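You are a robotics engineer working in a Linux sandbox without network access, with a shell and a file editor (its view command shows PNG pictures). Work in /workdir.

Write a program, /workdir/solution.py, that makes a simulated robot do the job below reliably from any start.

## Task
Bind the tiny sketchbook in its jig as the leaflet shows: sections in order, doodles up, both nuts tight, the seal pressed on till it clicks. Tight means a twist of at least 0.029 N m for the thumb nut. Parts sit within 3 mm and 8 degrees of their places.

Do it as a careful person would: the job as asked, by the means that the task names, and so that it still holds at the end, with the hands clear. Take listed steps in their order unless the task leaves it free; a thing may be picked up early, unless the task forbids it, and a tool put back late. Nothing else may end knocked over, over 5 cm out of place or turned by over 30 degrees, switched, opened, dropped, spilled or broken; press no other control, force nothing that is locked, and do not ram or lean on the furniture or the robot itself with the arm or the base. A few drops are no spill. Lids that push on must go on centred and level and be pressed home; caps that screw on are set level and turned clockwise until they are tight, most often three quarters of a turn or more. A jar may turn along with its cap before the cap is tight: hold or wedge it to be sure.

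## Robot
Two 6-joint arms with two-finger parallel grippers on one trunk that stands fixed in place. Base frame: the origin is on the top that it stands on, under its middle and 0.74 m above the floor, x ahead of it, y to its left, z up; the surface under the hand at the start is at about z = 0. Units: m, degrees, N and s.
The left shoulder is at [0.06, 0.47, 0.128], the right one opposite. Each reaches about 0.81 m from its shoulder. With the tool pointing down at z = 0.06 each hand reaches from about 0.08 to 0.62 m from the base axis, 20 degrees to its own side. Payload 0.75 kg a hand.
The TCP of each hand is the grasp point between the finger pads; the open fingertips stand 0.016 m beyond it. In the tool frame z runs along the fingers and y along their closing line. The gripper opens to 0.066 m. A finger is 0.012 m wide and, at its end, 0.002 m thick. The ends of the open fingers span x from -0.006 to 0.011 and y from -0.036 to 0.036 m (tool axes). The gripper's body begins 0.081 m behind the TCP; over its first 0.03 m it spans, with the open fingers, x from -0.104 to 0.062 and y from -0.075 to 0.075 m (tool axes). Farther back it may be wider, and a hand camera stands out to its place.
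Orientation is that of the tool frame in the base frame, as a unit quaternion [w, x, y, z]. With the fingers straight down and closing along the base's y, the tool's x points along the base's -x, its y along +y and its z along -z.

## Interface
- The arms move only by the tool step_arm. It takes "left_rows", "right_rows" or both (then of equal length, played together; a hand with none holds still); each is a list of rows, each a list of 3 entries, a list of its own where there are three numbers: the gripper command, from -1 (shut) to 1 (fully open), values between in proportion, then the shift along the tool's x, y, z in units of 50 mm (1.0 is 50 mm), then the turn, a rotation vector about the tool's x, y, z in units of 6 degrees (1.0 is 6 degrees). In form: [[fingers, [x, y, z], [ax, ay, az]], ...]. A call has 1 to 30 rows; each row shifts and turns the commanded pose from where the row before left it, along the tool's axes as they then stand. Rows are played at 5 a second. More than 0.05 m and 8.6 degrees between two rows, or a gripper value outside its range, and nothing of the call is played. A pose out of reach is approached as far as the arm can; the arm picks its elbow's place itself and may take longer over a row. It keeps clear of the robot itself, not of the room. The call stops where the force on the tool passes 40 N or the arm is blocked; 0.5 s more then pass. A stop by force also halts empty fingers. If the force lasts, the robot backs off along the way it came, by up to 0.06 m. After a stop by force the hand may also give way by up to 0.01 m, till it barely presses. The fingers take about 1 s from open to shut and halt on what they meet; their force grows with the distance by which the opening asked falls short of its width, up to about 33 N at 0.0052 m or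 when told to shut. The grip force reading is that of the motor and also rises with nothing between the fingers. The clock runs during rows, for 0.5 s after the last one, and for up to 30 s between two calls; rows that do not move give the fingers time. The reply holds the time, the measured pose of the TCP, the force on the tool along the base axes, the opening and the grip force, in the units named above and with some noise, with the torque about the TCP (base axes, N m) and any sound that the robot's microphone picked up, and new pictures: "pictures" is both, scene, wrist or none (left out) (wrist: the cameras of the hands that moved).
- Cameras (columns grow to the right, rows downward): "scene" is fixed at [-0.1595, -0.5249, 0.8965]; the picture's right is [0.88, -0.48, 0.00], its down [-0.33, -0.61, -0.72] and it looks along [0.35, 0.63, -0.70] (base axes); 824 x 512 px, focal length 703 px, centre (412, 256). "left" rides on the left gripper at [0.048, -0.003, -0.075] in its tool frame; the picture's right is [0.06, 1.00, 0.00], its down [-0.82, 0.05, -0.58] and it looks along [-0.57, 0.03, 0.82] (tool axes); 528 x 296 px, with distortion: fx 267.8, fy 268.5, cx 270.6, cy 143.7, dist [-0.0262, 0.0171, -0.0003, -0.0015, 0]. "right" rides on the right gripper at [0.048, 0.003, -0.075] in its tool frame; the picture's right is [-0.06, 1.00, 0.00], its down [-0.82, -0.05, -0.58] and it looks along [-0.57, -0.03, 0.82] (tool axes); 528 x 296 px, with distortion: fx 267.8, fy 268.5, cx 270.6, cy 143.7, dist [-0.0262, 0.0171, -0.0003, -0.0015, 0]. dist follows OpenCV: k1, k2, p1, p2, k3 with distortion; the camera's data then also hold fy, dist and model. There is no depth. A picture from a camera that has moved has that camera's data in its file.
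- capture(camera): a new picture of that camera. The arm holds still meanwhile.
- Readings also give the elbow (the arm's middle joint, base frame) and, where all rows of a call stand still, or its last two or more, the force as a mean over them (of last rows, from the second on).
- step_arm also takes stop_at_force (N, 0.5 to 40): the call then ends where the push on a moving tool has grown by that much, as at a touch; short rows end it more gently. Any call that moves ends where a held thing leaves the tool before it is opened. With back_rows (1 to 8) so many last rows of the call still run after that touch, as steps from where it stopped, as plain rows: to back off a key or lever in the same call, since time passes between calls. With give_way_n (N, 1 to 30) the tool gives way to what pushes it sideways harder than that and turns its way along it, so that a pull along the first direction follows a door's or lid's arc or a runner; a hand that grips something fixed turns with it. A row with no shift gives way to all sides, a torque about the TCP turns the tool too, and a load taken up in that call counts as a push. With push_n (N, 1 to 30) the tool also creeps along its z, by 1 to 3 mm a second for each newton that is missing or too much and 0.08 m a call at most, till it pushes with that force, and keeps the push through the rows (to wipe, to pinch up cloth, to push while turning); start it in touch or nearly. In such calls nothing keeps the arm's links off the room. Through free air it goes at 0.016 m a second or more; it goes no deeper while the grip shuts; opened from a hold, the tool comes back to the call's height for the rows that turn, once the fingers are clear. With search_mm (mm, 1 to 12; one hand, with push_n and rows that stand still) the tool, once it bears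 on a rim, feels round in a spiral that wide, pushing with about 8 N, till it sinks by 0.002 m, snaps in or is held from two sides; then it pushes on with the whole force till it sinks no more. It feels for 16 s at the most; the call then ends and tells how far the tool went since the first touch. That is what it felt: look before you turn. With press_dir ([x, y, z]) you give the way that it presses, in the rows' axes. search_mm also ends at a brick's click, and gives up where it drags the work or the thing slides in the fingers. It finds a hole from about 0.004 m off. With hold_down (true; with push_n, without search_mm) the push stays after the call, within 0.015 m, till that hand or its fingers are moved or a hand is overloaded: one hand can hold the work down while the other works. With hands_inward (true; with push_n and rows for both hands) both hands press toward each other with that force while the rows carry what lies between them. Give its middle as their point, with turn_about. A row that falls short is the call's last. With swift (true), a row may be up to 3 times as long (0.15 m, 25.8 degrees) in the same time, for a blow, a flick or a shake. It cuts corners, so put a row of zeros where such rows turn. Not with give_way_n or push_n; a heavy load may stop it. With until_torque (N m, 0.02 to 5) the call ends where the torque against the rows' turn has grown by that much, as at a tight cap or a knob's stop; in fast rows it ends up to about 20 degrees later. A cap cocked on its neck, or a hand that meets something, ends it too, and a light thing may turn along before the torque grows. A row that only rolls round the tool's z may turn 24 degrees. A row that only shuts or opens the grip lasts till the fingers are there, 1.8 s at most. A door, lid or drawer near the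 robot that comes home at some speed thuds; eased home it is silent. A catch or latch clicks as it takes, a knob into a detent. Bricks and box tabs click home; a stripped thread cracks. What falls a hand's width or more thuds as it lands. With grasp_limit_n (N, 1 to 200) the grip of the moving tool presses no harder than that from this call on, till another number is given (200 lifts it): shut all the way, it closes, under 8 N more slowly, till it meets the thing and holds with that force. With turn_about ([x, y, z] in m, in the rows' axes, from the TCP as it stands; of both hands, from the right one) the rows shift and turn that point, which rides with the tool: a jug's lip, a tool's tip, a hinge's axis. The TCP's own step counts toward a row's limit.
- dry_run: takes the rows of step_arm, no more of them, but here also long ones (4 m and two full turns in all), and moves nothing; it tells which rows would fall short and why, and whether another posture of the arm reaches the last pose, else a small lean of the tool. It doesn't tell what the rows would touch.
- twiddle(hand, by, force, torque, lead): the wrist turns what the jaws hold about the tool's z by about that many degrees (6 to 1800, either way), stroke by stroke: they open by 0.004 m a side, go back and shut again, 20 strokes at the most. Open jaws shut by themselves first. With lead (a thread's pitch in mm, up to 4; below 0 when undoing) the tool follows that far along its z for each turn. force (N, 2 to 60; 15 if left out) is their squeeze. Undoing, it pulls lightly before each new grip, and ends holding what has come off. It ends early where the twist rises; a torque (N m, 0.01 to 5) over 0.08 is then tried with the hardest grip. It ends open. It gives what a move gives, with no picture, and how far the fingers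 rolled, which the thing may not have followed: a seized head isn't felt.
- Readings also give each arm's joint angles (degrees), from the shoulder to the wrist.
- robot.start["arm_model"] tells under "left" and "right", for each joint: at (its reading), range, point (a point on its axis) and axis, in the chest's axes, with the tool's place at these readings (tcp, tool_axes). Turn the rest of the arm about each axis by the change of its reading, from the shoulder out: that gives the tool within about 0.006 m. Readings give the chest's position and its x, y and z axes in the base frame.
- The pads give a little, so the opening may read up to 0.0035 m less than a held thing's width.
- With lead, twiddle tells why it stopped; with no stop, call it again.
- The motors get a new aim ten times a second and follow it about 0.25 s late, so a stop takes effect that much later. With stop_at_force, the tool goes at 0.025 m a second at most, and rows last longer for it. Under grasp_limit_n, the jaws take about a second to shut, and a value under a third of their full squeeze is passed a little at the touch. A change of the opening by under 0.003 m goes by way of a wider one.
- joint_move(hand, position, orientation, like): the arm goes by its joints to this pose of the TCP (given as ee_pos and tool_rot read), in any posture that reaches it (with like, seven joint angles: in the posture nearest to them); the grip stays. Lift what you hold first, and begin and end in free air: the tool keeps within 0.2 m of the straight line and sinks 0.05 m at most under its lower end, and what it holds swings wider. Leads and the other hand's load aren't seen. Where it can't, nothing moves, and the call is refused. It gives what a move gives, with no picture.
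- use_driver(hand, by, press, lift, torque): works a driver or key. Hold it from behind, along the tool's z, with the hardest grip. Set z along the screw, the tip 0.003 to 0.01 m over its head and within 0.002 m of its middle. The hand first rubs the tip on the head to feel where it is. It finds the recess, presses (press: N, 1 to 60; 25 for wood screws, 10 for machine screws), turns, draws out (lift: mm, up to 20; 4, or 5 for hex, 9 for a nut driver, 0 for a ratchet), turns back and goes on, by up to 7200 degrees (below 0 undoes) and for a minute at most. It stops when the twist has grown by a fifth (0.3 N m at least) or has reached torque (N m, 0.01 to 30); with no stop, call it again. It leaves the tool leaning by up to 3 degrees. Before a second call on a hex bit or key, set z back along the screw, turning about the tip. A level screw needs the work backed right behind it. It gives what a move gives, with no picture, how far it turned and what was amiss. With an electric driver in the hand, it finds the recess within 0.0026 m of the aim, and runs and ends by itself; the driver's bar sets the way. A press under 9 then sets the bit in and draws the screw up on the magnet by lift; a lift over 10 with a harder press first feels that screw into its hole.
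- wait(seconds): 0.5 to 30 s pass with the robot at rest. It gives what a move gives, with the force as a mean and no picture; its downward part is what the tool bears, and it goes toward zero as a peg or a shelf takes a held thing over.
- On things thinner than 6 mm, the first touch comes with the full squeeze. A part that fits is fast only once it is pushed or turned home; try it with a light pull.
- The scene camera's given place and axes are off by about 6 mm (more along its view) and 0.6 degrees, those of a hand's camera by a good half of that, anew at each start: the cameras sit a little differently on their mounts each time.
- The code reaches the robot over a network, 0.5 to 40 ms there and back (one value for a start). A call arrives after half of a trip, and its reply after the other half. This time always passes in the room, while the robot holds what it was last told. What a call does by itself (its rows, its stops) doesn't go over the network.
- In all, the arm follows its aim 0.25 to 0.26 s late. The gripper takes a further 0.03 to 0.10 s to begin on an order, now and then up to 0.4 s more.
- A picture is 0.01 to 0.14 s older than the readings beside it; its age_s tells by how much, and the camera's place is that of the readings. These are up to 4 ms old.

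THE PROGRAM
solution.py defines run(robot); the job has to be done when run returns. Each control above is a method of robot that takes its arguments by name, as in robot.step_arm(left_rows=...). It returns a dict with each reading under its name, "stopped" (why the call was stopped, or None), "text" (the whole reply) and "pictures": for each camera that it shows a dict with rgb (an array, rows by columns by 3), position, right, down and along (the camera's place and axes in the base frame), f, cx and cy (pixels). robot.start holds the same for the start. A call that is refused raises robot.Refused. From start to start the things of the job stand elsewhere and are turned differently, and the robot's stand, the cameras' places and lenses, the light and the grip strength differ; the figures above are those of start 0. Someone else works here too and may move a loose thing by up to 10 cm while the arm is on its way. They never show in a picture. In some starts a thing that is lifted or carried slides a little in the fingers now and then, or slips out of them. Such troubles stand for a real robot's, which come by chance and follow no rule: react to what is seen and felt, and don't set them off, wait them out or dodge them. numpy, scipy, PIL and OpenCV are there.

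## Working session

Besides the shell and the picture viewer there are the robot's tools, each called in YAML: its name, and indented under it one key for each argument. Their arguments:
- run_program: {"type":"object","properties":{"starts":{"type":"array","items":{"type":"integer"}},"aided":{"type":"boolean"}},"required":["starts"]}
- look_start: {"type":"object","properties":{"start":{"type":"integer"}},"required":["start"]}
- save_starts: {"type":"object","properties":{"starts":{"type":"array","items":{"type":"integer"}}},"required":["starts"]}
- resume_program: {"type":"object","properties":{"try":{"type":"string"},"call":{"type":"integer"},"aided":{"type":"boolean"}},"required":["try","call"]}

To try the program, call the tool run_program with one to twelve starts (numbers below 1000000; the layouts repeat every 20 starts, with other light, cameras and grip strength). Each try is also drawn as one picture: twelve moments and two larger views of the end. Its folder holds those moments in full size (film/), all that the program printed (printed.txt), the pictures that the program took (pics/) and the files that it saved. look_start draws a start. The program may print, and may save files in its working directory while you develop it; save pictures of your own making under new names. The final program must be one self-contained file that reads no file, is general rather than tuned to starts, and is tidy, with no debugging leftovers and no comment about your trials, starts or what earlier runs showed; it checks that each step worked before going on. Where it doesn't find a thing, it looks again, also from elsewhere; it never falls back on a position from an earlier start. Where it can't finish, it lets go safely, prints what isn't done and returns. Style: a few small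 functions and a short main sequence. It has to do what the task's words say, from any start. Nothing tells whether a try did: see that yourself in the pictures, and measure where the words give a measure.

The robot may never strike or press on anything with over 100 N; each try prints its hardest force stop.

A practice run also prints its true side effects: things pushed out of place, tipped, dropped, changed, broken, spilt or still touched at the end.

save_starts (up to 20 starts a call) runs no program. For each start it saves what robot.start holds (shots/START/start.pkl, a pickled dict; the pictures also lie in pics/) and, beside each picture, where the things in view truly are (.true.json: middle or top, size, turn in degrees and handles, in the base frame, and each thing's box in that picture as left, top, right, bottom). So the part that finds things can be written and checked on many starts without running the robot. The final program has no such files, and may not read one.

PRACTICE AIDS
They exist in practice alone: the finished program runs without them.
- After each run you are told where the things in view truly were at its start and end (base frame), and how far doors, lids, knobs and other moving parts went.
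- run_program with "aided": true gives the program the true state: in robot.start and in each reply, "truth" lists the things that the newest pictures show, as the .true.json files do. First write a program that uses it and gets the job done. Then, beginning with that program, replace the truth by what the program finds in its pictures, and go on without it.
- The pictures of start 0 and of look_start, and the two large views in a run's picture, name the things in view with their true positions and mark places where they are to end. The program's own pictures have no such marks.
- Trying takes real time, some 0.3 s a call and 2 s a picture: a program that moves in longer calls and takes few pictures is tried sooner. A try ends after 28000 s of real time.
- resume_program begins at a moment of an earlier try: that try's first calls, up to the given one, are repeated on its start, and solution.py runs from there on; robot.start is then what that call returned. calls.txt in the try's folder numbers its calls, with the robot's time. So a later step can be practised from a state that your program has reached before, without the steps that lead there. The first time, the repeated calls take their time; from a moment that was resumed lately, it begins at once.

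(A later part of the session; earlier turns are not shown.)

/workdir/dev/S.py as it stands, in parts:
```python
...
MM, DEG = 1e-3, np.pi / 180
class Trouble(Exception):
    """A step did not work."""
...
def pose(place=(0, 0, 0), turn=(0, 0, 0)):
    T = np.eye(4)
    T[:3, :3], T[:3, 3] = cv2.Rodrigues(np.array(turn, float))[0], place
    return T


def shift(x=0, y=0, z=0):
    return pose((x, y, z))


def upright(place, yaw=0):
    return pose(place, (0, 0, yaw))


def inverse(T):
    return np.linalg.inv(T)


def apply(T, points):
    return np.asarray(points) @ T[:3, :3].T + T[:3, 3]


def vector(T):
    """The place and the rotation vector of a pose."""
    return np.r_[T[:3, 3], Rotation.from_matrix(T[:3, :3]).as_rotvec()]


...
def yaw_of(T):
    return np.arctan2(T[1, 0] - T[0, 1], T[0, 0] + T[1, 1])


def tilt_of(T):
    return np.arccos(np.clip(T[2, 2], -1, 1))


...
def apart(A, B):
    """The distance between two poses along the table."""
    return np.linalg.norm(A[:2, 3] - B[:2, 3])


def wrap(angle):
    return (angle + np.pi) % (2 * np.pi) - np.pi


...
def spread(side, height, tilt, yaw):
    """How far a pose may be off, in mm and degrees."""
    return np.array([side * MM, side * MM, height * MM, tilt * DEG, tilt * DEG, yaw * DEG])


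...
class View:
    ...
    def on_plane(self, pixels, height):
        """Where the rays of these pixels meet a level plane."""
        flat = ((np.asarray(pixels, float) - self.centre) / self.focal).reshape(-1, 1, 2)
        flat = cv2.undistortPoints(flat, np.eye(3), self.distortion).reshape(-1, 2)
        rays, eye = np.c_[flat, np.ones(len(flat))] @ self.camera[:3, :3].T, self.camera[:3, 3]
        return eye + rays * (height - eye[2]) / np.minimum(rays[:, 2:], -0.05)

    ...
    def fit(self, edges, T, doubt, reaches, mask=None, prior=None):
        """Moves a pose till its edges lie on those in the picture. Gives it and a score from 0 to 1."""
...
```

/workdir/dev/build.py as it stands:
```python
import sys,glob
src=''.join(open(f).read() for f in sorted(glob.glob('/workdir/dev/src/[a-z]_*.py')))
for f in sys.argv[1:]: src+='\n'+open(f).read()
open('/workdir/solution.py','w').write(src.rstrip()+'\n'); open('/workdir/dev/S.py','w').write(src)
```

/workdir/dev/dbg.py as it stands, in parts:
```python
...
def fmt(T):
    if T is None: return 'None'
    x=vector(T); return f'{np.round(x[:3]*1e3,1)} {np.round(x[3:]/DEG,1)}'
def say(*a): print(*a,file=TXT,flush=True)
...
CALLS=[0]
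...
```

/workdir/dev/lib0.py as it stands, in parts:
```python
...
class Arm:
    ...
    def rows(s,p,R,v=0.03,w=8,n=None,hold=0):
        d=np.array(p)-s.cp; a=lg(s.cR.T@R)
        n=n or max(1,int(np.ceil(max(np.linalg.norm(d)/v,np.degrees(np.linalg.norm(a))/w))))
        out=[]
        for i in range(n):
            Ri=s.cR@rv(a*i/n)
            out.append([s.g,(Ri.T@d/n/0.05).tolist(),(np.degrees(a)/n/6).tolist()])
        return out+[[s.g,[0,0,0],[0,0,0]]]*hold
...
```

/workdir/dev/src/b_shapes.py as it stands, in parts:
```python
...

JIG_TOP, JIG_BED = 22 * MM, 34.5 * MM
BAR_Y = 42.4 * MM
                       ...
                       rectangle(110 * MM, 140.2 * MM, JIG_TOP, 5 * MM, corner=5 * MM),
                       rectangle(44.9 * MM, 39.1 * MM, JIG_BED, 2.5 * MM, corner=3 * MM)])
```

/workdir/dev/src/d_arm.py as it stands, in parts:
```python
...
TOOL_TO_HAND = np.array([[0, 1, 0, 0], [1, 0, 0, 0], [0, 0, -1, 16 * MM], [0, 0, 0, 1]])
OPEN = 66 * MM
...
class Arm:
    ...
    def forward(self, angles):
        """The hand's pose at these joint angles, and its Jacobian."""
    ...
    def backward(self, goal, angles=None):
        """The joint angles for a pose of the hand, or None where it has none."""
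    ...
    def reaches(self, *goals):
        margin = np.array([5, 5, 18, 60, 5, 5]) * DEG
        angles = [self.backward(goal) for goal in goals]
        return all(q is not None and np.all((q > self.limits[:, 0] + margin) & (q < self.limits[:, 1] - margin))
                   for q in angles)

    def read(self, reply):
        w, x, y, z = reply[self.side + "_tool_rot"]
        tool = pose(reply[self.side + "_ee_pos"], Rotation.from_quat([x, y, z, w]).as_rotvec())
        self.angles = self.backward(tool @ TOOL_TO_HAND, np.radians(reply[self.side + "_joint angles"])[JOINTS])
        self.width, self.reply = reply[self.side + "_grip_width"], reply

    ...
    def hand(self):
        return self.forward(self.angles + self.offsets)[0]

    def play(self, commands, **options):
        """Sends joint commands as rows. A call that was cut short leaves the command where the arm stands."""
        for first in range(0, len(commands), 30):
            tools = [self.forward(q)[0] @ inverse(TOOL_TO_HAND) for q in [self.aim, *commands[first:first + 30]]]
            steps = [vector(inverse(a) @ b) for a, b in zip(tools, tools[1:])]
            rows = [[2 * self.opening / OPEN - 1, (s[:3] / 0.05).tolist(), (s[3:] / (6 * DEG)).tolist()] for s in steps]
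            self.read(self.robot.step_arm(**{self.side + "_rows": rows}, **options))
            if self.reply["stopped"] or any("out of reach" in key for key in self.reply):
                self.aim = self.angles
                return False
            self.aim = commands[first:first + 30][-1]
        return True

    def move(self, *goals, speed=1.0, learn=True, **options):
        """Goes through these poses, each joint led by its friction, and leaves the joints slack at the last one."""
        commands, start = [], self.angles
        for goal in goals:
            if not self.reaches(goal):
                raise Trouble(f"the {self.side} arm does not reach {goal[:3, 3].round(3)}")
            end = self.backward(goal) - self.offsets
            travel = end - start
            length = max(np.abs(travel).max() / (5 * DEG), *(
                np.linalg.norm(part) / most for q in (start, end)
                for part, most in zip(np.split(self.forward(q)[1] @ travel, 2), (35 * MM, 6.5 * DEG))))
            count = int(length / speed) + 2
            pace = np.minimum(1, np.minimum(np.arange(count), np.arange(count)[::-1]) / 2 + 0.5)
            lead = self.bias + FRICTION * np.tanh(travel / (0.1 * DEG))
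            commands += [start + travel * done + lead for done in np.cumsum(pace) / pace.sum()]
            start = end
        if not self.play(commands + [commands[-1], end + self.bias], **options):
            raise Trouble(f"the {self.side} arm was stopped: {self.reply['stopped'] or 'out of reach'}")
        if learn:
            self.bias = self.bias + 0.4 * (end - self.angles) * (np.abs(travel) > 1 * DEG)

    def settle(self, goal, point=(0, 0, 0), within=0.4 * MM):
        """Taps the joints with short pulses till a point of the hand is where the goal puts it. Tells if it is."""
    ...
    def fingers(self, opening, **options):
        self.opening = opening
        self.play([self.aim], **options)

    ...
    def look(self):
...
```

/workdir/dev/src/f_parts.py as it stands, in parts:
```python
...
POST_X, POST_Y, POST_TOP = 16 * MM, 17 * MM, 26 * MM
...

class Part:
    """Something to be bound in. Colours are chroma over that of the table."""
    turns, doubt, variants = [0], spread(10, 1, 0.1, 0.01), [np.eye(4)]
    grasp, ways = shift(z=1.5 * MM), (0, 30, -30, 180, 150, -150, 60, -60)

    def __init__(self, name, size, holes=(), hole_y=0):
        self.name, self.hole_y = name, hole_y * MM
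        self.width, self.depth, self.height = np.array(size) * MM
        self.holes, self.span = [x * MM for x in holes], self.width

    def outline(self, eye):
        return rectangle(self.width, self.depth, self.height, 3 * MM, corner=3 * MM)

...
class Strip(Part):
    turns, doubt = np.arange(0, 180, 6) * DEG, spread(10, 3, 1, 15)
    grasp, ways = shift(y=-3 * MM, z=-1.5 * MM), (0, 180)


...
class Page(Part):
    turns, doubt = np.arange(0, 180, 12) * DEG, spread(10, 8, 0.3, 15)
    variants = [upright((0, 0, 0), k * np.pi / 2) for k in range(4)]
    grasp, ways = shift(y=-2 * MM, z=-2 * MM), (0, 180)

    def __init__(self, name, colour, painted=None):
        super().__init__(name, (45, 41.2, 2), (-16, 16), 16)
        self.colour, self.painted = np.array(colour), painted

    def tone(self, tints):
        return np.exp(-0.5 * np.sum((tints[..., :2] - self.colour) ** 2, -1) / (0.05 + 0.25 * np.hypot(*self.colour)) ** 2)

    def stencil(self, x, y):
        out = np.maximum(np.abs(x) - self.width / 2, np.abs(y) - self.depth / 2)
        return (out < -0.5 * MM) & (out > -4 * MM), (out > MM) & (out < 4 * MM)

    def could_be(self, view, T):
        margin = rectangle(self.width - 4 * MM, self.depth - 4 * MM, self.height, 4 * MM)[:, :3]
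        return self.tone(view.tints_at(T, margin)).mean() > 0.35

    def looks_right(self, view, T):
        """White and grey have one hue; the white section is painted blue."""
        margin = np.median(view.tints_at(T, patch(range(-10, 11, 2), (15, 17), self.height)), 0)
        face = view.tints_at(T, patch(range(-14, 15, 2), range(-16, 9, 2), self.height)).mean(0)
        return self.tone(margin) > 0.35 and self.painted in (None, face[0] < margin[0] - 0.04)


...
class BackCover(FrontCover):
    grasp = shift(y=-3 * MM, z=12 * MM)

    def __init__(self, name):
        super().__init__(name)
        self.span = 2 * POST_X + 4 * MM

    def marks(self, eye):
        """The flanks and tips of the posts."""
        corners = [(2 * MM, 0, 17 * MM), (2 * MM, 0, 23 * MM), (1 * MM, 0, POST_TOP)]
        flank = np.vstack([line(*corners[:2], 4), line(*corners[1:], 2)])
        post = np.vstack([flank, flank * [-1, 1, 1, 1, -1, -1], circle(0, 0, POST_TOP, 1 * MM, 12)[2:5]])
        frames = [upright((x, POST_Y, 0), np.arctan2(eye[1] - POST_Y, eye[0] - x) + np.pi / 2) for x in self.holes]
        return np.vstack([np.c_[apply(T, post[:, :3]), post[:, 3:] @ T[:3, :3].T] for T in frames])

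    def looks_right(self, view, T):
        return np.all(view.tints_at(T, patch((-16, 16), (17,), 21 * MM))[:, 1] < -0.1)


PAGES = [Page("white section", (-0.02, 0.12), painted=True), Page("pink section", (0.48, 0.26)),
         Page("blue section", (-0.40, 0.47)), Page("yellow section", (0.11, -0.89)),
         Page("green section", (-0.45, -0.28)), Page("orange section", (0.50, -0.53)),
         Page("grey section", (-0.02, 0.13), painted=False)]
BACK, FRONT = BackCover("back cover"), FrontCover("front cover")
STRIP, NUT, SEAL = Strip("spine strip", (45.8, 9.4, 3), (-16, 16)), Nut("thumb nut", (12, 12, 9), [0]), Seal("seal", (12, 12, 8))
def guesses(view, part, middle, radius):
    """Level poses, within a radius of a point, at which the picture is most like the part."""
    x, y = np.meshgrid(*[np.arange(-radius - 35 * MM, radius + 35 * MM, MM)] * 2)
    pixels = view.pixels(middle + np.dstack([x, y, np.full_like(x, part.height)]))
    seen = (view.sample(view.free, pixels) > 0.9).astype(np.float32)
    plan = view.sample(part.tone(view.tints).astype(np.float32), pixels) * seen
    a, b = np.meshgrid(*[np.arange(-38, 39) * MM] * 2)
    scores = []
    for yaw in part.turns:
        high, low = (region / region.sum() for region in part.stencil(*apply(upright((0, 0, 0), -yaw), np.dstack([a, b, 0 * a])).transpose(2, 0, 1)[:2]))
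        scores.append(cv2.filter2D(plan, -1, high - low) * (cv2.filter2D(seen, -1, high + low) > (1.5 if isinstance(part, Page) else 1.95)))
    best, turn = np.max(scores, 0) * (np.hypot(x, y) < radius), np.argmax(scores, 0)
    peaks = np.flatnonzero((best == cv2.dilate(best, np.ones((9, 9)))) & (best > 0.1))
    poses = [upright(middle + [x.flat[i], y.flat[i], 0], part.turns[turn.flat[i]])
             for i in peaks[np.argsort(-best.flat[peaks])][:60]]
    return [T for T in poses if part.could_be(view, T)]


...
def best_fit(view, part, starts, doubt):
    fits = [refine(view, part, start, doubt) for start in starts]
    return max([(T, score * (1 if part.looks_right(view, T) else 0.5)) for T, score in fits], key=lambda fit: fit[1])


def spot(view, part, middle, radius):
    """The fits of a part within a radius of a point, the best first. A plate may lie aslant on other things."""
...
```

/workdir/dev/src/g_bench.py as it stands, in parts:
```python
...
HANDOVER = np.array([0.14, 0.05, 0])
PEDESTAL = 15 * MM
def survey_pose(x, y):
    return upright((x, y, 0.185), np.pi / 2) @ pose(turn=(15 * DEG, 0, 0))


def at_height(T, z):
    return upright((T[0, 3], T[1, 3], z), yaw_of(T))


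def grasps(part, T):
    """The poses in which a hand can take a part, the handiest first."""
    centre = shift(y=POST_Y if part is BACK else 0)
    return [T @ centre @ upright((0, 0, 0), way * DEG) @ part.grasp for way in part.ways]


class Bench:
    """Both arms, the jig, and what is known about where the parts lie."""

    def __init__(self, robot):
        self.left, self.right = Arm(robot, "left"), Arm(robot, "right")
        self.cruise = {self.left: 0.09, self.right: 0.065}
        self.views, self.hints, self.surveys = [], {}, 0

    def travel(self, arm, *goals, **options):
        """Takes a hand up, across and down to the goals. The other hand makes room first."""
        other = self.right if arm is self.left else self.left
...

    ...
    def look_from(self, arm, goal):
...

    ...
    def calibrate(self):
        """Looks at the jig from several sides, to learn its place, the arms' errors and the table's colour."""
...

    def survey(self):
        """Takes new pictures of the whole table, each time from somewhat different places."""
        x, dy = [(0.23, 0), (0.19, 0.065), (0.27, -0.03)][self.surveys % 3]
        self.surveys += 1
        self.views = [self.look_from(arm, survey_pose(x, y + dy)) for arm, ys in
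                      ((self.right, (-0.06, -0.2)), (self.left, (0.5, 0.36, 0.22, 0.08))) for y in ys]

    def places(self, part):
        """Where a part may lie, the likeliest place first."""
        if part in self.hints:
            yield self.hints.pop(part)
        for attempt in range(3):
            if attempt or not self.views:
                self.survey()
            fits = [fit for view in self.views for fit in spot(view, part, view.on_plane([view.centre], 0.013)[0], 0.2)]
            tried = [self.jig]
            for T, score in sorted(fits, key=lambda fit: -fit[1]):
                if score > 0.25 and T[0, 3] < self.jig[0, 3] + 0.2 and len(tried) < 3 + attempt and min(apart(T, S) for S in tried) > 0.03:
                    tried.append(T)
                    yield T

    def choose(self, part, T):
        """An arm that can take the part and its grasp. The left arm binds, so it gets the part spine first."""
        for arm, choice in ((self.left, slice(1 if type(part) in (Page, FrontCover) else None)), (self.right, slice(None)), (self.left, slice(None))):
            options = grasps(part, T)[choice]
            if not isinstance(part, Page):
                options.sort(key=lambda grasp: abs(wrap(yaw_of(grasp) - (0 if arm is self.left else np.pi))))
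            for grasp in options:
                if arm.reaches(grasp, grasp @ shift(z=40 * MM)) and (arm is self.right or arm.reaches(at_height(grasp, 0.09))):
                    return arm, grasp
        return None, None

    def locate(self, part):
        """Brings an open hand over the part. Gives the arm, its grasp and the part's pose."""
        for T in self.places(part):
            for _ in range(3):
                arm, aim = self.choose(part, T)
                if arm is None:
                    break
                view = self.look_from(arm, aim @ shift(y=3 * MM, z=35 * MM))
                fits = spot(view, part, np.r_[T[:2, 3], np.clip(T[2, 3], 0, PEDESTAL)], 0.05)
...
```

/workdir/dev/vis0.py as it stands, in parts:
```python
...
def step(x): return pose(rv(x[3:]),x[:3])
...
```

```bash
cd /workdir/dev; python - <<'E'
s=open('src/d_arm.py').read()
old=s[s.index('    def play('):s.index('    def move(')]
new='''    def rows(self, commands):
        tools = [self.forward(q)[0] @ inverse(TOOL_TO_HAND) for q in [self.aim, *commands]]
        steps = [vector(inverse(a) @ b) for a, b in zip(tools, tools[1:])]
        return {self.side + "_rows": [[2 * self.opening / OPEN - 1, (step[:3] / 0.05).tolist(),
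                                       (step[3:] / (6 * DEG)).tolist()] for step in steps]}

    def clears_base(self, goal):
        """Whether the gripper's body keeps clear of the arm's own base, with a little to spare."""
        way = (self.pivots[0] - apply(goal, (0, 0, 0.1)))[:2]
        if np.linalg.norm(way) > 0.21:
            return True
        end = self.backward(shift(*(5 * MM * way / np.linalg.norm(way))) @ goal) - self.offsets
        return "fall short" not in self.robot.dry_run(**self.rows(np.linspace(self.aim, end, 13)[1:]))["text"]

    def play(self, commands, **options):
        """Sends joint commands as rows. A call that was cut short leaves the command where the arm stands."""
        for first in range(0, len(commands), 30):
            self.read(self.robot.step_arm(**self.rows(commands[first:first + 30]), **options))
            if self.reply["stopped"] or any("out of reach" in key for key in self.reply):
                self.aim = self.angles
                return False
            self.aim = commands[first:first + 30][-1]
        return True

'''
s=s.replace(old,new)
open('src/d_arm.py','w').write(s)

s=open('src/b_shapes.py').read()
s=s.replace("JIG_TOP, JIG_BED = 22 * MM, 34.5 * MM","JIG_TOP, JIG_BED = 22 * MM, 36 * MM").replace("39.1 * MM, JIG_BED,","39.1 * MM, JIG_BED - 1.5 * MM,")
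open('src/b_shapes.py','w').write(s)

s=open('src/f_parts.py').read()
s=s.replace('''    grasp, ways = shift(z=1.5 * MM), (0, 30, -30, 180, 150, -150, 60, -60)
''','')
s=s.replace('''    grasp, ways = shift(y=-3 * MM, z=-1.5 * MM), (0, 180)
''','''
    def grips(self):
        return [Grip(self.width, yaw, (0, 0, -1.5), 3) for yaw in (0, 180)]
''')
s=s.replace('''    grasp, ways = shift(y=-2 * MM, z=-2 * MM), (0, 180)
''','')
s=s.replace('''        self.holes, self.span = [x * MM for x in holes], self.width
''','''        self.holes = [x * MM for x in holes]

    def grips(self):
        return [Grip(self.width, yaw, (0, 0, 1.5)) for yaw in (0, 180, 30, -30, 150, -150)]
''')
s=s.replace('''        self.colour, self.painted = np.array(colour), painted
''','''        self.colour, self.painted = np.array(colour), painted

    def grips(self):
        return [Grip(self.depth if yaw % 180 else self.width, yaw, (0, 0, -2), 2, lean, final=yaw == lean == 0)
                for lean in (0, 15, -15, 30, -30) for yaw in (0, 180, 90, -90)]
''')
s=s.replace('''    grasp = shift(y=-3 * MM, z=12 * MM)

    def __init__(self, name):
        super().__init__(name)
        self.span = 2 * POST_X + 4 * MM

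''','''    def grips(self):
        """Across both posts if that can be done, else by one."""
        both = [Grip(36 * MM, yaw, (0, 17, 12), 3, lean, final=lean == 0) for lean in (0, 15, -15, 30, -30) for yaw in (0, 180)]
        return both + [Grip(4 * MM, yaw, (x, 17, 15), 3, lean, final=False)
                       for lean in (20, -20, 35, -35) for yaw in range(0, 360, 30) for x in (-16, 16)]

''')
s=s.replace('''class Part:
''','''class Grip:
    """A way to hold a part: the width between the fingers, and the hand's pose in the part's frame."""

    def __init__(self, span, yaw, place, back=0, lean=0, final=True):
        self.span, self.final, self.opening = span, final, min(OPEN, span + 14 * MM)
        self.pose = upright(np.array(place) * MM, yaw * DEG) @ pose(turn=(lean * DEG, 0, 0)) @ shift(y=-back * MM)


class Part:
''')
s=s.replace("(best > 0.1))","(best > (0.25 if isinstance(part, Page) else 0.1)))")
open('src/f_parts.py','w').write(s)

s=open('src/g_bench.py').read()
s=s[:s.index('def grasps(')]+s[s.index('class Bench:'):]
s=s.replace("upright((x, y, 0.185), np.pi / 2)","upright((x, y, 0.2), np.pi / 2)")
s=s[:s.index('    def survey(')]+'''    def survey(self):
        """Takes new pictures of the whole table, each time from somewhat different places."""
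        x, dy = [(0.2, 0), (0.17, 0.065), (0.26, -0.03)][self.surveys % 3]
        self.surveys += 1
        self.views = [self.look_from(arm, survey_pose(x + dx, y + dy)) for arm, dx, ys in
                      ((self.right, 0.03, (-0.06, -0.2)), (self.left, 0, (0.51, 0.37, 0.23, 0.09))) for y in ys]

    def places(self, part):
        """Where a part may lie: where it was last, where it shows well, where it shows faintly; then all anew."""
        if part in self.hints:
            yield self.hints.pop(part)
        for attempt in range(3):
            if attempt or not self.views:
                self.survey()
            tried, faint = [self.jig], []
            is_new = lambda T: T[0, 3] < self.jig[0, 3] + 0.2 and min(apart(T, S) for S in tried) > 0.03
            for view in list(self.views):
                for T, score in spot(view, part, view.on_plane([view.centre], 0.013)[0], 0.2):
                    if score > 0.7 and is_new(T):
                        tried.append(T)
                        yield T
                    elif score > 0.2:
                        faint.append((T, score))
            for T, _ in sorted(faint, key=lambda fit: -fit[1]):
                if is_new(T) and len(tried) < 4 + attempt:
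                    tried.append(T)
                    yield T

    def choose(self, part, T):
        """An arm that can take the part, and its grip. The left arm does the binding, so it comes first."""
        left = [(self.left, grip) for grip in part.grips()]
        right = [(self.right, grip) for grip in part.grips()]
        awkward = lambda arm, grip: abs(wrap(yaw_of(T @ grip.pose) - (0 if arm is self.left else np.pi)))
        if not isinstance(part, Page):
            left, right = (sorted(options, key=lambda option: awkward(*option)) for options in (left, right))
        for arm, grip in [option for option in left if option[1].final] + right + left:
            grasp = T @ grip.pose
            high = at_height(grasp, self.cruise[arm] if arm is self.left else grasp[2, 3] + 30 * MM)
            if tilt_of(grasp) < 40 * DEG and arm.reaches(grasp, grasp @ shift(y=3 * MM, z=35 * MM), high) and arm.clears_base(grasp):
                return arm, grip
        return None, None

    def locate(self, part):
        """Brings an open hand over the part. Gives the arm, its grip and the part's pose."""
        for T in self.places(part):
            arm, grip = self.choose(part, T)
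            for _ in range(3):
                if arm is None:
                    break
                aim, looker = T @ grip.pose, arm
                view = self.look_from(arm, aim @ shift(y=3 * MM, z=35 * MM))
                fits = spot(view, part, np.r_[T[:2, 3], np.clip(T[2, 3], 0, PEDESTAL)], 0.05)
                if not fits or fits[0][1] < 0.35:
                    break
                T = fits[0][0]
                arm, grip = self.choose(part, T)
                if arm is looker and np.all(np.abs(vector(inverse(aim) @ T @ grip.pose)) < spread(10, 15, 12, 15)):
                    return arm, grip, T
        raise Trouble(f"the {part.name} is not to be found")

    def pick(self, arm, grip, T):
        """Takes the part at this pose. Gives its pose in the hand, or None."""
        grasp, arm.opening = T @ grip.pose, grip.opening
        arm.move(grasp @ shift(z=20 * MM), grasp, speed=0.3, learn=False)
        if grip.span < 20 * MM:
            arm.settle(grasp, within=0.7 * MM)
        arm.fingers(0, grasp_limit_n=10)
        held = shift(0, *(inverse(arm.hand) @ grasp)[1:3, 3]) @ inverse(grip.pose)
        if abs(arm.width - grip.span + 0.5 * MM) > 2.5 * MM:
            arm.fingers(grip.opening)
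            held = None
        arm.move(shift(z=20 * MM) @ grasp, speed=0.4, learn=False)
        return held

    def in_hand(self, arm, part, held):
        """Measures how the part sits in the hand, or gives None if it is gone."""
        view, doubt = arm.look(), spread(3, 2, 2, 3) if part.width > 20 * MM else spread(3, 0.5, 0.1, 0.01)
        T, score = best_fit(view, part, [arm.hand @ held], doubt)
        return inverse(arm.hand) @ T if score > 0.3 else None

    def let_go(self, arm, rise=25 * MM):
        arm.fingers(min(OPEN, arm.width + 12 * MM))
        arm.move(shift(z=rise) @ arm.hand, speed=0.4, learn=False)

    def relay(self, arm, part, held):
        """Sets the part down on the table, where the left arm can take it the way it needs to."""
        for yaw in (0, 45, -45, 90, -90, 180):
            T = upright(HANDOVER, yaw * DEG)
            goal = T @ inverse(held)
            if arm.reaches(goal, at_height(goal, self.cruise[arm])):
                break
        self.travel(arm, shift(z=25 * MM) @ goal)
        arm.move(shift(z=max(0, -0.5 * MM - goal[2, 3])) @ goal, speed=0.25, learn=False)
        self.hints[part] = at_height(arm.hand @ held, 0)
        self.let_go(arm)

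    def fetch(self, part):
        """Gets the part into the left hand. Gives its pose in that hand."""
        for _ in range(6):
            arm, grip, T = self.locate(part)
            held = self.pick(arm, grip, T)
            if held is None:
                self.hints[part] = T
            elif arm is self.left and grip.final:
                return held
            else:
                self.relay(arm, part, held)
        raise Trouble(f"the {part.name} could not be picked up")
'''
open('src/g_bench.py','w').write(s)
E
cat > src/h_job.py <<'E'
# ---------------------------------------------------------------- binding

class Binder:
    """Builds the book with the left arm. Its frame is that of the back cover; level is the top of the stack."""

    def __init__(self, bench):
        self.bench, self.arm = bench, bench.left
        self.book, self.level = bench.jig @ shift(z=JIG_BED), 0

    def bring(self, part, goal):
        """Fetches a part and holds it 10 mm over a pose. Gives its pose in the hand."""
        for _ in range(4):
            held = self.bench.fetch(part)
            self.bench.travel(self.arm, shift(z=10 * MM) @ goal @ inverse(held))
            held = self.bench.in_hand(self.arm, part, held)
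            if held is not None:
                return held
        raise Trouble(f"the {part.name} does not stay in the hand")

    def enter(self, goal, held, point, depth):
        """Lines the held part up just over a pose, then dips it that deep with the shoulder, which moves it least aside."""
        arm = self.arm
        angles = arm.backward(goal @ inverse(held))
        up = np.eye(6)[1] / arm.forward(angles)[1][2, 1]
        over = arm.forward(angles + 2.5 * MM * up)[0]
        arm.move(over, speed=0.2)
        arm.settle(over, apply(held, point))
        arm.move(arm.forward(arm.angles + arm.offsets - (2.5 * MM + depth) * up)[0], speed=0.06, learn=False)

    def inspect(self):
        """Looks at the book from where parts go onto the posts."""
        self.arm.opening = OPEN
        self.arm.move(self.book @ shift(z=POST_TOP + 6 * MM), speed=0.5, learn=False)
        return self.arm.look()

    def lay_cover(self):
        held = self.bring(BACK, self.book @ shift(z=12 * MM))
        over = self.book @ shift(z=7 * MM) @ inverse(held)
        self.arm.move(over, speed=0.3)
        self.arm.settle(over, held[:3, 3], 0.6 * MM)
        self.arm.move(self.book @ inverse(held), speed=0.1, learn=False)
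        self.bench.let_go(self.arm, 22 * MM)
        self.book, score = best_fit(self.inspect(), BACK, [self.book], spread(2, 0.1, 0.1, 2))
        self.book, self.level = at_height(self.book, JIG_BED), BACK.height

    def thread(self, part):
        on = self.book @ shift(y=POST_Y - part.hole_y)
        held = self.bring(part, on @ shift(z=POST_TOP))
        if held[0, 0] < 0:
            on = on @ upright((0, 0, 0), np.pi)
        self.enter(on @ shift(z=POST_TOP), held, (0, part.hole_y, 0), 3.5 * MM)
        self.bench.in_hand(self.arm, part, held)
        self.arm.move(on @ shift(z=self.level + max(0, held[2, 3]) + 0.7 * MM) @ inverse(held), speed=0.1, learn=False)
        self.bench.let_go(self.arm, POST_TOP - self.level)
        T, score = best_fit(self.inspect(), part, [on @ shift(z=self.level)], spread(2, 2, 2, 2))
        self.level += part.height
E
cat >> dbg.py <<'E'
def dump(name,b,j=None,**kw):
    A=lambda x:{a:v for a,v in x.__dict__.items() if a not in('robot','reply')}
    pickle.dump(dict(left=A(b.left),right=A(b.right),jig=b.jig,book=j and j.book,level=j and j.level,calls=CALLS[0],time=max(b.left.reply['time'],b.right.reply['time']),**kw),open(name+'.pkl','wb')); say('STATE',name)
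def restore(robot,S):
    b=Bench.__new__(Bench); b.left,b.right=Arm.__new__(Arm),Arm.__new__(Arm)
    for a,k in((b.left,'left'),(b.right,'right')): a.__dict__.update(S[k]); a.robot=robot; a.read(robot.start)
    b.cruise={b.left:0.09,b.right:0.065}; b.views,b.hints,b.surveys,b.jig=[],{},0,S['jig']
    j=Binder(b); j.book,j.level=S['book'],S['level']; return b,j
SET=[]
_settle=Arm.settle
def _s(self,goal,point=(0,0,0),*a,**k):
    p=self.play; rec=[]
    def play(c,**kw):
        b=self.angles; r=p(c,**kw); rec.append(np.r_[c[1]-b-self.bias,c[0]-b-self.bias,self.angles-b,self.bias]/DEG); return r
    self.play=play
    try: return _settle(self,goal,point,*a,**k)
    finally: del self.play; SET.append(np.array(rec)); pickle.dump(SET,open('settle.pkl','wb'))
Arm.settle=_s
E
cat > x2.py <<'E'
def go(robot):
    b=Bench(robot); L=b.left; b.calibrate(); say('jig',fmt(b.jig),L.offsets/DEG,b.right.offsets/DEG)
    j=Binder(b); j.lay_cover(); dump('cover',b,j)
    for part in PAGES+[FRONT,STRIP]: j.thread(part); dump(part.name.split()[0],b,j)
    post=j.book@shift(POST_X,POST_Y,POST_TOP)
    held=j.bring(NUT,post); dump('nut',b,j,held=held)
E
python build.py dbg.py x2.py
```

```text
(no output)
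```

run_program:
  starts: [1,8,4]

```text
start 1: the program crashed; ended at 320 s after 150 calls; force stops 0; side effects: none; picture: runs/013_start1/film.png
truly, at the start (base frame, m): back cover middle [0.412, 0.209, 0.013], turned -142.0 degrees; page section middle [0.372, 0.389, 0.016], turned -88.0 degrees; page section middle [0.281, -0.206, 0.016], turned -90.0 degrees; page section middle [0.286, 0.464, 0.016], turned -88.0 degrees; page section middle [0.28, -0.128, 0.016], turned -90.0 degrees; page section middle [0.374, 0.311, 0.016], turned -88.0 degrees; page section middle [0.29, 0.308, 0.016], turned -88.0 degrees; page section middle [0.28, -0.05, 0.016], turned -90.0 degrees; front cover middle [0.364, -0.049, 0.018], turned -90.0 degrees; spine strip middle [0.365, -0.205, 0.017], turned -90.0 degrees; thumb nut middle [0.436, -0.067, 0.017], turned -90.0 degrees; thumb nut middle [0.436, -0.127, 0.017], turned -90.0 degrees; round seal middle [0.437, -0.187, 0.016], turned -90.0 degrees; yellow t-shirt middle [0.311, -0.429, 0.037], its own corners (two of the hem, then the upper outer ends) [[0.23, -0.384, 0.002], [0.398, -0.36, 0.012], [0.376, -0.414, 0.001], [0.276, -0.43, 0.001]], the middle of its top edge [0.398, -0.489, 0.006], 19% lying open; binding parts board middle [0.362, 0.388, 0.008], turned -88.0 degrees; binding jig middle [0.31, 0.15, 0.02], turned -90.0 degrees
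truly, at the end (base frame, m): back cover middle [0.31, 0.15, 0.049], turned -90.0 degrees; page section middle [0.313, 0.144, 0.043], turned -89.0 degrees; page section middle [0.219, 0.082, 0.001], turned -64.0 degrees; page section middle [0.29, 0.308, 0.016], turned -88.0 degrees; page section middle [0.28, -0.05, 0.016], turned -90.0 degrees; front cover middle [0.364, -0.049, 0.018], turned -90.0 degrees; spine strip middle [0.365, -0.205, 0.017], turned -90.0 degrees; thumb nut middle [0.436, -0.127, 0.017], turned -90.0 degrees; round seal middle [0.437, -0.187, 0.016], turned -90.0 degrees; binding jig middle [0.31, 0.15, 0.02], turned -90.0 degrees; binding parts board middle [0.354, -0.127, 0.008], turned -90.0 degrees; yellow t-shirt middle [0.311, -0.429, 0.037], its own corners (two of the hem, then the upper outer ends) [[0.23, -0.384, 0.002], [0.398, -0.36, 0.012], [0.376, -0.414, 0.001], [0.276, -0.43, 0.001]], the middle of its top edge [0.398, -0.489, 0.006], 19% lying open; binding parts board middle [0.362, 0.388, 0.008], turned -88.0 degrees; binding leaflet middle [0.627, 0.116, 0.133], turned -90.0 degrees
Traceback (most recent call last):
  File "solution.py", line 906, in run
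    try: go(robot)
         ~~^^^^^^^
  File "solution.py", line 930, in go
    for part in PAGES+[FRONT,STRIP]: j.thread(part); dump(part.name.split()[0],b,j)
                                     ~~~~~~~~^^^^^^
  File "solution.py", line 852, in thread
    held = self.bring(part, on @ shift(z=POST_TOP))
  File "solution.py", line 818, in bring
    self.bench.travel(self.arm, shift(z=10 * MM) @ goal @ inverse(held))
    ~~~~~~~~~~~~~~~~~^^^^^^^^^^^^^^^^^^^^^^^^^^^^^^^^^^^^^^^^^^^^^^^^^^^
  File "solution.py", line 657, in travel
    arm.move(*[leg for leg in legs if arm.reaches(leg)], *goals, **options)
    ~~~~~~~~^^^^^^^^^^^^^^^^^^^^^^^^^^^^^^^^^^^^^^^^^^^^^^^^^^^^^^^^^^^^^^^
  File "solution.py", line 874, in g
    r=f(*a,**k); after(r,*a,**k); return r
  File "solution.py", line 318, in move
    raise Trouble(f"the {self.side} arm was stopped: {self.reply['stopped'] or 'out of reach'}")
<run_path>.Trouble: the left arm was stopped: stopped in row 13 (left hand): the held thing left the tool; the commanded pose is now the measured one

start 8: the program crashed; ended at 504 s after 236 calls; force stops 0; side effects: none; picture: runs/013_start8/film.png
truly, at the start (base frame, m): back cover middle [0.237, 0.484, 0.028], turned 61.0 degrees; page section middle [0.34, 0.425, 0.016], turned -90.0 degrees; page section middle [0.263, -0.176, 0.016], turned -96.0 degrees; page section middle [0.255, 0.499, 0.024], turned -91.0 degrees; page section middle [0.272, -0.099, 0.016], turned -96.0 degrees; page section middle [0.34, 0.347, 0.016], turned -90.0 degrees; page section middle [0.256, 0.347, 0.016], turned -90.0 degrees; page section middle [0.281, -0.021, 0.016], turned -96.0 degrees; front cover middle [0.364, -0.031, 0.018], turned -96.0 degrees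; spine strip middle [0.347, -0.186, 0.017], turned -96.0 degrees; thumb nut middle [0.434, -0.057, 0.017], turned -96.0 degrees; thumb nut middle [0.427, -0.116, 0.017], turned -96.0 degrees; round seal middle [0.42, -0.176, 0.016], turned -96.0 degrees; yellow t-shirt middle [0.311, -0.429, 0.037], its own corners (two of the hem, then the upper outer ends) [[0.23, -0.384, 0.002], [0.398, -0.36, 0.012], [0.376, -0.414, 0.001], [0.276, -0.43, 0.001]], the middle of its top edge [0.398, -0.489, 0.006], 19% lying open; binding parts board middle [0.33, 0.425, 0.008], turned -90.0 degrees; binding jig middle [0.31, 0.15, 0.02], turned -90.0 degrees
truly, at the end (base frame, m): back cover middle [0.31, 0.15, 0.049], turned -90.0 degrees; page section middle [0.309, 0.151, 0.046], turned -90.0 degrees; page section middle [0.302, 0.245, 0.001], turned -90.0 degrees; page section middle [0.281, -0.021, 0.016], turned -96.0 degrees; front cover middle [0.364, -0.031, 0.018], turned -96.0 degrees; spine strip middle [0.347, -0.186, 0.017], turned -96.0 degrees; thumb nut middle [0.427, -0.116, 0.017], turned -96.0 degrees; round seal middle [0.42, -0.176, 0.016], turned -96.0 degrees; binding jig middle [0.31, 0.15, 0.02], turned -90.0 degrees; binding parts board middle [0.345, -0.107, 0.008], turned -96.0 degrees; yellow t-shirt middle [0.311, -0.429, 0.037], its own corners (two of the hem, then the upper outer ends) [[0.23, -0.384, 0.002], [0.398, -0.36, 0.012], [0.376, -0.414, 0.001], [0.276, -0.43, 0.001]], the middle of its top edge [0.398, -0.489, 0.006], 19% lying open; binding parts board middle [0.33, 0.425, 0.008], turned -90.0 degrees; binding leaflet middle [0.622, 0.131, 0.133], turned -92.0 degrees
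Traceback (most recent call last):
  File "solution.py", line 906, in run
    try: go(robot)
         ~~^^^^^^^
  File "solution.py", line 930, in go
    for part in PAGES+[FRONT,STRIP]: j.thread(part); dump(part.name.split()[0],b,j)
                                     ~~~~~~~~^^^^^^
  File "solution.py", line 852, in thread
    held = self.bring(part, on @ shift(z=POST_TOP))
  File "solution.py", line 818, in bring
    self.bench.travel(self.arm, shift(z=10 * MM) @ goal @ inverse(held))
    ~~~~~~~~~~~~~~~~~^^^^^^^^^^^^^^^^^^^^^^^^^^^^^^^^^^^^^^^^^^^^^^^^^^^
  File "solution.py", line 657, in travel
    arm.move(*[leg for leg in legs if arm.reaches(leg)], *goals, **options)
    ~~~~~~~~^^^^^^^^^^^^^^^^^^^^^^^^^^^^^^^^^^^^^^^^^^^^^^^^^^^^^^^^^^^^^^^
  File "solution.py", line 874, in g
    r=f(*a,**k); after(r,*a,**k); return r
  File "solution.py", line 318, in move
    raise Trouble(f"the {self.side} arm was stopped: {self.reply['stopped'] or 'out of reach'}")
<run_path>.Trouble: the left arm was stopped: stopped in row 11 (left hand): the held thing left the tool; the commanded pose is now the measured one

start 4: the program crashed; ended at 129 s after 54 calls; force stops 0; side effects: none; picture: runs/013_start4/film.png
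truly, at the start (base frame, m): back cover middle [0.225, 0.497, 0.027], turned -94.0 degrees; page section middle [0.338, 0.428, 0.016], turned -87.0 degrees; page section middle [0.277, -0.195, 0.016], turned -93.0 degrees; page section middle [0.249, 0.502, 0.021], turned -87.0 degrees; page section middle [0.281, -0.117, 0.016], turned -93.0 degrees; page section middle [0.342, 0.35, 0.016], turned -87.0 degrees; page section middle [0.258, 0.346, 0.016], turned -87.0 degrees; page section middle [0.285, -0.039, 0.016], turned -93.0 degrees; front cover middle [0.369, -0.043, 0.018], turned -93.0 degrees; spine strip middle [0.361, -0.199, 0.017], turned -93.0 degrees; thumb nut middle [0.44, -0.065, 0.017], turned -93.0 degrees; thumb nut middle [0.437, -0.125, 0.017], turned -93.0 degrees; round seal middle [0.434, -0.185, 0.016], turned -93.0 degrees; yellow t-shirt middle [0.311, -0.429, 0.037], its own corners (two of the hem, then the upper outer ends) [[0.23, -0.384, 0.002], [0.398, -0.36, 0.012], [0.376, -0.414, 0.001], [0.276, -0.43, 0.001]], the middle of its top edge [0.398, -0.489, 0.006], 19% lying open; binding parts board middle [0.328, 0.428, 0.008], turned -87.0 degrees; binding jig middle [0.31, 0.15, 0.02], turned -90.0 degrees
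truly, at the end (base frame, m): back cover middle [0.225, 0.497, 0.027], turned -94.0 degrees; page section middle [0.338, 0.428, 0.016], turned -87.0 degrees; page section middle [0.277, -0.195, 0.016], turned -93.0 degrees; page section middle [0.249, 0.502, 0.021], turned -87.0 degrees; page section middle [0.281, -0.117, 0.016], turned -93.0 degrees; page section middle [0.342, 0.35, 0.016], turned -87.0 degrees; page section middle [0.258, 0.346, 0.016], turned -87.0 degrees; page section middle [0.285, -0.039, 0.016], turned -93.0 degrees; spine strip middle [0.361, -0.199, 0.017], turned -93.0 degrees; thumb nut middle [0.44, -0.065, 0.017], turned -93.0 degrees; thumb nut middle [0.437, -0.125, 0.017], turned -93.0 degrees; round seal middle [0.434, -0.185, 0.016], turned -93.0 degrees; binding parts board middle [0.328, 0.428, 0.008], turned -87.0 degrees; binding parts board middle [0.355, -0.121, 0.008], turned -93.0 degrees; yellow t-shirt middle [0.311, -0.429, 0.037], its own corners (two of the hem, then the upper outer ends) [[0.23, -0.384, 0.002], [0.398, -0.36, 0.012], [0.376, -0.414, 0.001], [0.276, -0.43, 0.001]], the middle of its top edge [0.398, -0.489, 0.006], 19% lying open; binding jig middle [0.31, 0.15, 0.02], turned -90.0 degrees
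Traceback (most recent call last):
  File "solution.py", line 906, in run
    try: go(robot)
         ~~^^^^^^^
  File "solution.py", line 929, in go
    j=Binder(b); j.lay_cover(); dump('cover',b,j)
                 ~~~~~~~~~~~^^
  File "solution.py", line 841, in lay_cover
    held = self.bring(BACK, self.book @ shift(z=12 * MM))
  File "solution.py", line 817, in bring
    held = self.bench.fetch(part)
  File "solution.py", line 797, in fetch
    held = self.pick(arm, grip, T)
  File "solution.py", line 874, in g
    r=f(*a,**k); after(r,*a,**k); return r
  File "solution.py", line 760, in pick
    arm.move(grasp @ shift(z=20 * MM), grasp, speed=0.3, learn=False)
    ~~~~~~~~^^^^^^^^^^^^^^^^^^^^^^^^^^^^^^^^^^^^^^^^^^^^^^^^^^^^^^^^^
  File "solution.py", line 874, in g
    r=f(*a,**k); after(r,*a,**k); return r
  File "solution.py", line 318, in move
    raise Trouble(f"the {self.side} arm was stopped: {self.reply['stopped'] or 'out of reach'}")
<run_path>.Trouble: the left arm was stopped: out of reach
```

```bash
cd /workdir/runs; for r in 013_start1 013_start8; do tail -12 $r/log.txt | cut -c1-330; echo; done; tail -9 013_start4/log.txt | cut -c1-330; grep -h -E "^  held|in hand" 013_start1/log.txt 013_start8/log.txt
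```

```text
  c141 move r to [143.   47.   -0.5] [ 0.  0. 45.] err [ 0.4 -3.1  1. ] [-0.1  0.1 -0.4] F [ -3.7 -16.7   0.3] w 44.5
  c142 fingers 56 -> 56.3 grip 0.0 z 0.8
  c143 move r to [144.3  44.6  25.8] [-0.3  0.2 44.5] err [-0.6 -3.4 -7.5] [-0.7  0.6 -0.2] F [ 0.8  7.2 -1.6] w 56.3
  c144 move r to [ 280.  -241.2  110. ] [ 0.   0.  44.3] err [ 1.3 -0.8  4.4] [ 0.1 -0.8 -0.1] F [ 1.5  2.2 -0.2] w 56.3
  c145 move l to [141.8  48.8  33. ] [ 0.   0.  44.6] err [ 1.7 -1.  -5.1] [ 0.1 -0.7  0.1] F [ 1.2 -5.1 -0.7] w 66.1
#33 look left locate/fetch/bring/thread yellow section t=310
  spot yellow section [141.5  48.5   0.2] [ 0.   0.  44.6] score 0.94
  c147 move l to [142.9  47.1  -1.8] [ 0.   0.  44.6] err [ 1.9 -2.1  2.5] [-0.1 -0.6 -0.3] F [-1.8 12.6  3.7] w 58.5
  c148 fingers 0 -> 44.5 grip 9.1 z 0.7
  c149 move l to [142.9  47.1  18.2] [ 0.   0.  44.6] err [ 1.7 -2.1 -4.3] [ 0.2 -0.8  0.1] F [  2.5 -11.7  -0.9] w 44.5
  held [ 0.   5.7 -0.5] [0. 0. 0.]
  STOP left time: 320.0 | left_ee_pos: [0.2253, 0.0823, 0.1039] | left_tool_rot: [-0.005, 0.52, 0.854, 0.01] | left_wrist_force: [-2.0, 3.9, -1.6] | left_wrist_torque: [-0.04, -0.09, -0.02] | left_grip_width: 0.0336 | left_grip_force: 0.0 | left_joint angles: [67.2, 16.3, 0.0, 92.3, -0.6, 72.6, 4.6] | left_elbow: [0.1151, 0.34

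#51 look left inspect/thread/go/run/<module> green section t=485
  fit green section [305.5 153.5  44.6] [ 0.  -0.2 -0.5] score 0.75
STATE green
  c219 move l to [249.8 348.   48.9] [-0.  -0.  -0.9] err [-0.7 -0.3  1.3] [-0.2 -0.2  0.1] F [-0.4 -1.3 -1.4] w 65.9
#52 look left locate/fetch/bring/thread orange section t=494
  spot orange section [250.5 349.1  14.4] [ 0.  -0.  -0.5] score 0.77
  c221 move l to [250.5 347.1  12.4] [ 0.  -0.  -0.5] err [-0.9 -0.6 -0.2] [-0.2 -0.1  0.4] F [ 2.5 -0.2 -5.7] w 59.6
  c222 fingers 0 -> 44.3 grip 9.4 z 12.5
  c223 move l to [250.5 347.1  32.4] [ 0.  -0.  -0.5] err [ 0.9 -2.5  3.2] [-0.6 -0.5  0.2] F [ 1.3 -1.6  0.7] w 44.3
  held [0.  2.8 1.9] [0. 0. 0.]
  STOP left time: 503.7 | left_ee_pos: [0.3036, 0.2295, 0.1155] | left_tool_rot: [0.011, 0.724, 0.69, 0.006] | left_wrist_force: [6.7, -6.4, 0.2] | left_wrist_torque: [0.07, 0.25, 0.04] | left_grip_width: 0.0332 | left_grip_force: 0.0 | left_joint angles: [45.1, 0.0, 0.0, 112.0, -0.8, 66.7, -47.4] | left_elbow: [0.102, 0.428, 
  SOUND heard thud

  c34 move l to [200.  90. 200.] [11.8 11.8 89.4] err [ 0.5 -1.6 -0.8] [ 0.2 -0.6  0.1] F [-1.   1.7 -1.7] w 66.0
#15 look left survey/places/locate/fetch back cover t=84
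  c37 move l to [238.6 505.   67.7] [ 10.  -10.9  57. ] err [-2.8 -1.3  1.8] [-1.   0.2 -0. ] F [-2.7 -0.9  0.4] w 66.0
#16 look left locate/fetch/bring/lay_cover back cover t=104
  spot back cover [231.4 498.7  14. ] [  3.3 -18.1  -4.8] score 0.64
  c39 move l to [237.8 501.2  66.7] [ 18.  -13.9  27.9] err [-0.9 -0.5 -0.1] [-0.3 -0.2  0.1] F [-3.6  2.3 -1.3] w 66.0
#17 look left locate/fetch/bring/lay_cover back cover t=119
  spot back cover [232.  499.   14.1] [  2.6 -17.3  -4.7] score 0.62
  STOP left time: 129.3 | left_ee_pos: [0.2379, 0.5019, 0.0533] | left_tool_rot: [-0.035, 0.498, 0.849, 0.173] | left_wrist_force: [0.1, -2.0, 5.8] | left_wrist_torque: [0.06, 0.31, 0.15] | left_grip_width: 0.0178 | left_grip_force: 0.0 | left_joint angles: [12.3, -26.1, 0.0, 153.7, -25.7, 53.0, -32.7] | left_elbow: [-0.0169, 
  held [  0.  -15.7 -11.7] [0. 0. 0.]
  in hand [ -0.2 -16.2 -11.8] [ 0.4 -0.1  0.1]
  held [0.  2.3 1.8] [0. 0. 0.]
  in hand [0.  2.7 1.9] [-0.3  0.3  0.3]
  in hand [0.  3.1 0.8] [ 2.1 -1.6 -1.9]
  held [0.  3.5 1.6] [0. 0. 0.]
  held [ 0.   4.6 -0.1] [0. 0. 0.]
  in hand [-0.1  4.4 -0.1] [ 0.2  0.1 -0.1]
  in hand [-0.   4.7 -0.3] [4.4 1.1 0. ]
  held [0.  5.9 2.8] [0. 0. 0.]
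  in hand [-0.   5.9  3. ] [-0.4 -0.2  0.1]
  in hand [0.  6.1 3.3] [ 4.8  0.2 -0.4]
  held [0.  4.3 3.2] [0. 0. 0.]
  held [ 0.   5.7 -0.5] [0. 0. 0.]
  held [ 16.  -18.3  -8.6] [-20.   0.   0.]
  held [  0.  -14.7 -13.3] [0. 0. 0.]
  in hand [  0.3 -15.1 -14.2] [-0.  -0.4 -0.2]
  held [0.  2.5 1.3] [0. 0. 0.]
  in hand [0.3 3.1 1. ] [-0.2 -0.2  0.3]
  in hand [0.3 3.2 1.2] [-0.3  0.1  0.1]
  held [0.  3.6 1.1] [0. 0. 0.]
  held [ 0.   3.7 -1. ] [0. 0. 0.]
  in hand [ 0.4  3.7 -1.1] [ 0.1  0.1 -0. ]
  in hand [ 0.4  3.9 -0.7] [ 0.6  0.9 -0. ]
  held [0.  3.5 1.4] [0. 0. 0.]
  in hand [0.4 4.3 1.8] [-0.4 -1.6  0.1]
  in hand [0.4 4.5 2.5] [ 0.2 -1.8 -0.1]
  held [0.  3.4 2.7] [0. 0. 0.]
  held [ 0.   2.6 -1.1] [0. 0. 0.]
  in hand [ 0.3  2.5 -1.3] [-0.9 -0.2  0.1]
  in hand [ 0.4  2.6 -0.8] [ 0.   0.5 -0.3]
  held [0.  2.8 1.6] [0. 0. 0.]
  in hand [0.3 3.2 1.5] [-0.3  0.1  0.1]
  in hand [0.2 3.4 1.9] [-0.  -0.  -0.2]
  held [0.  2.8 1.9] [0. 0. 0.]
```

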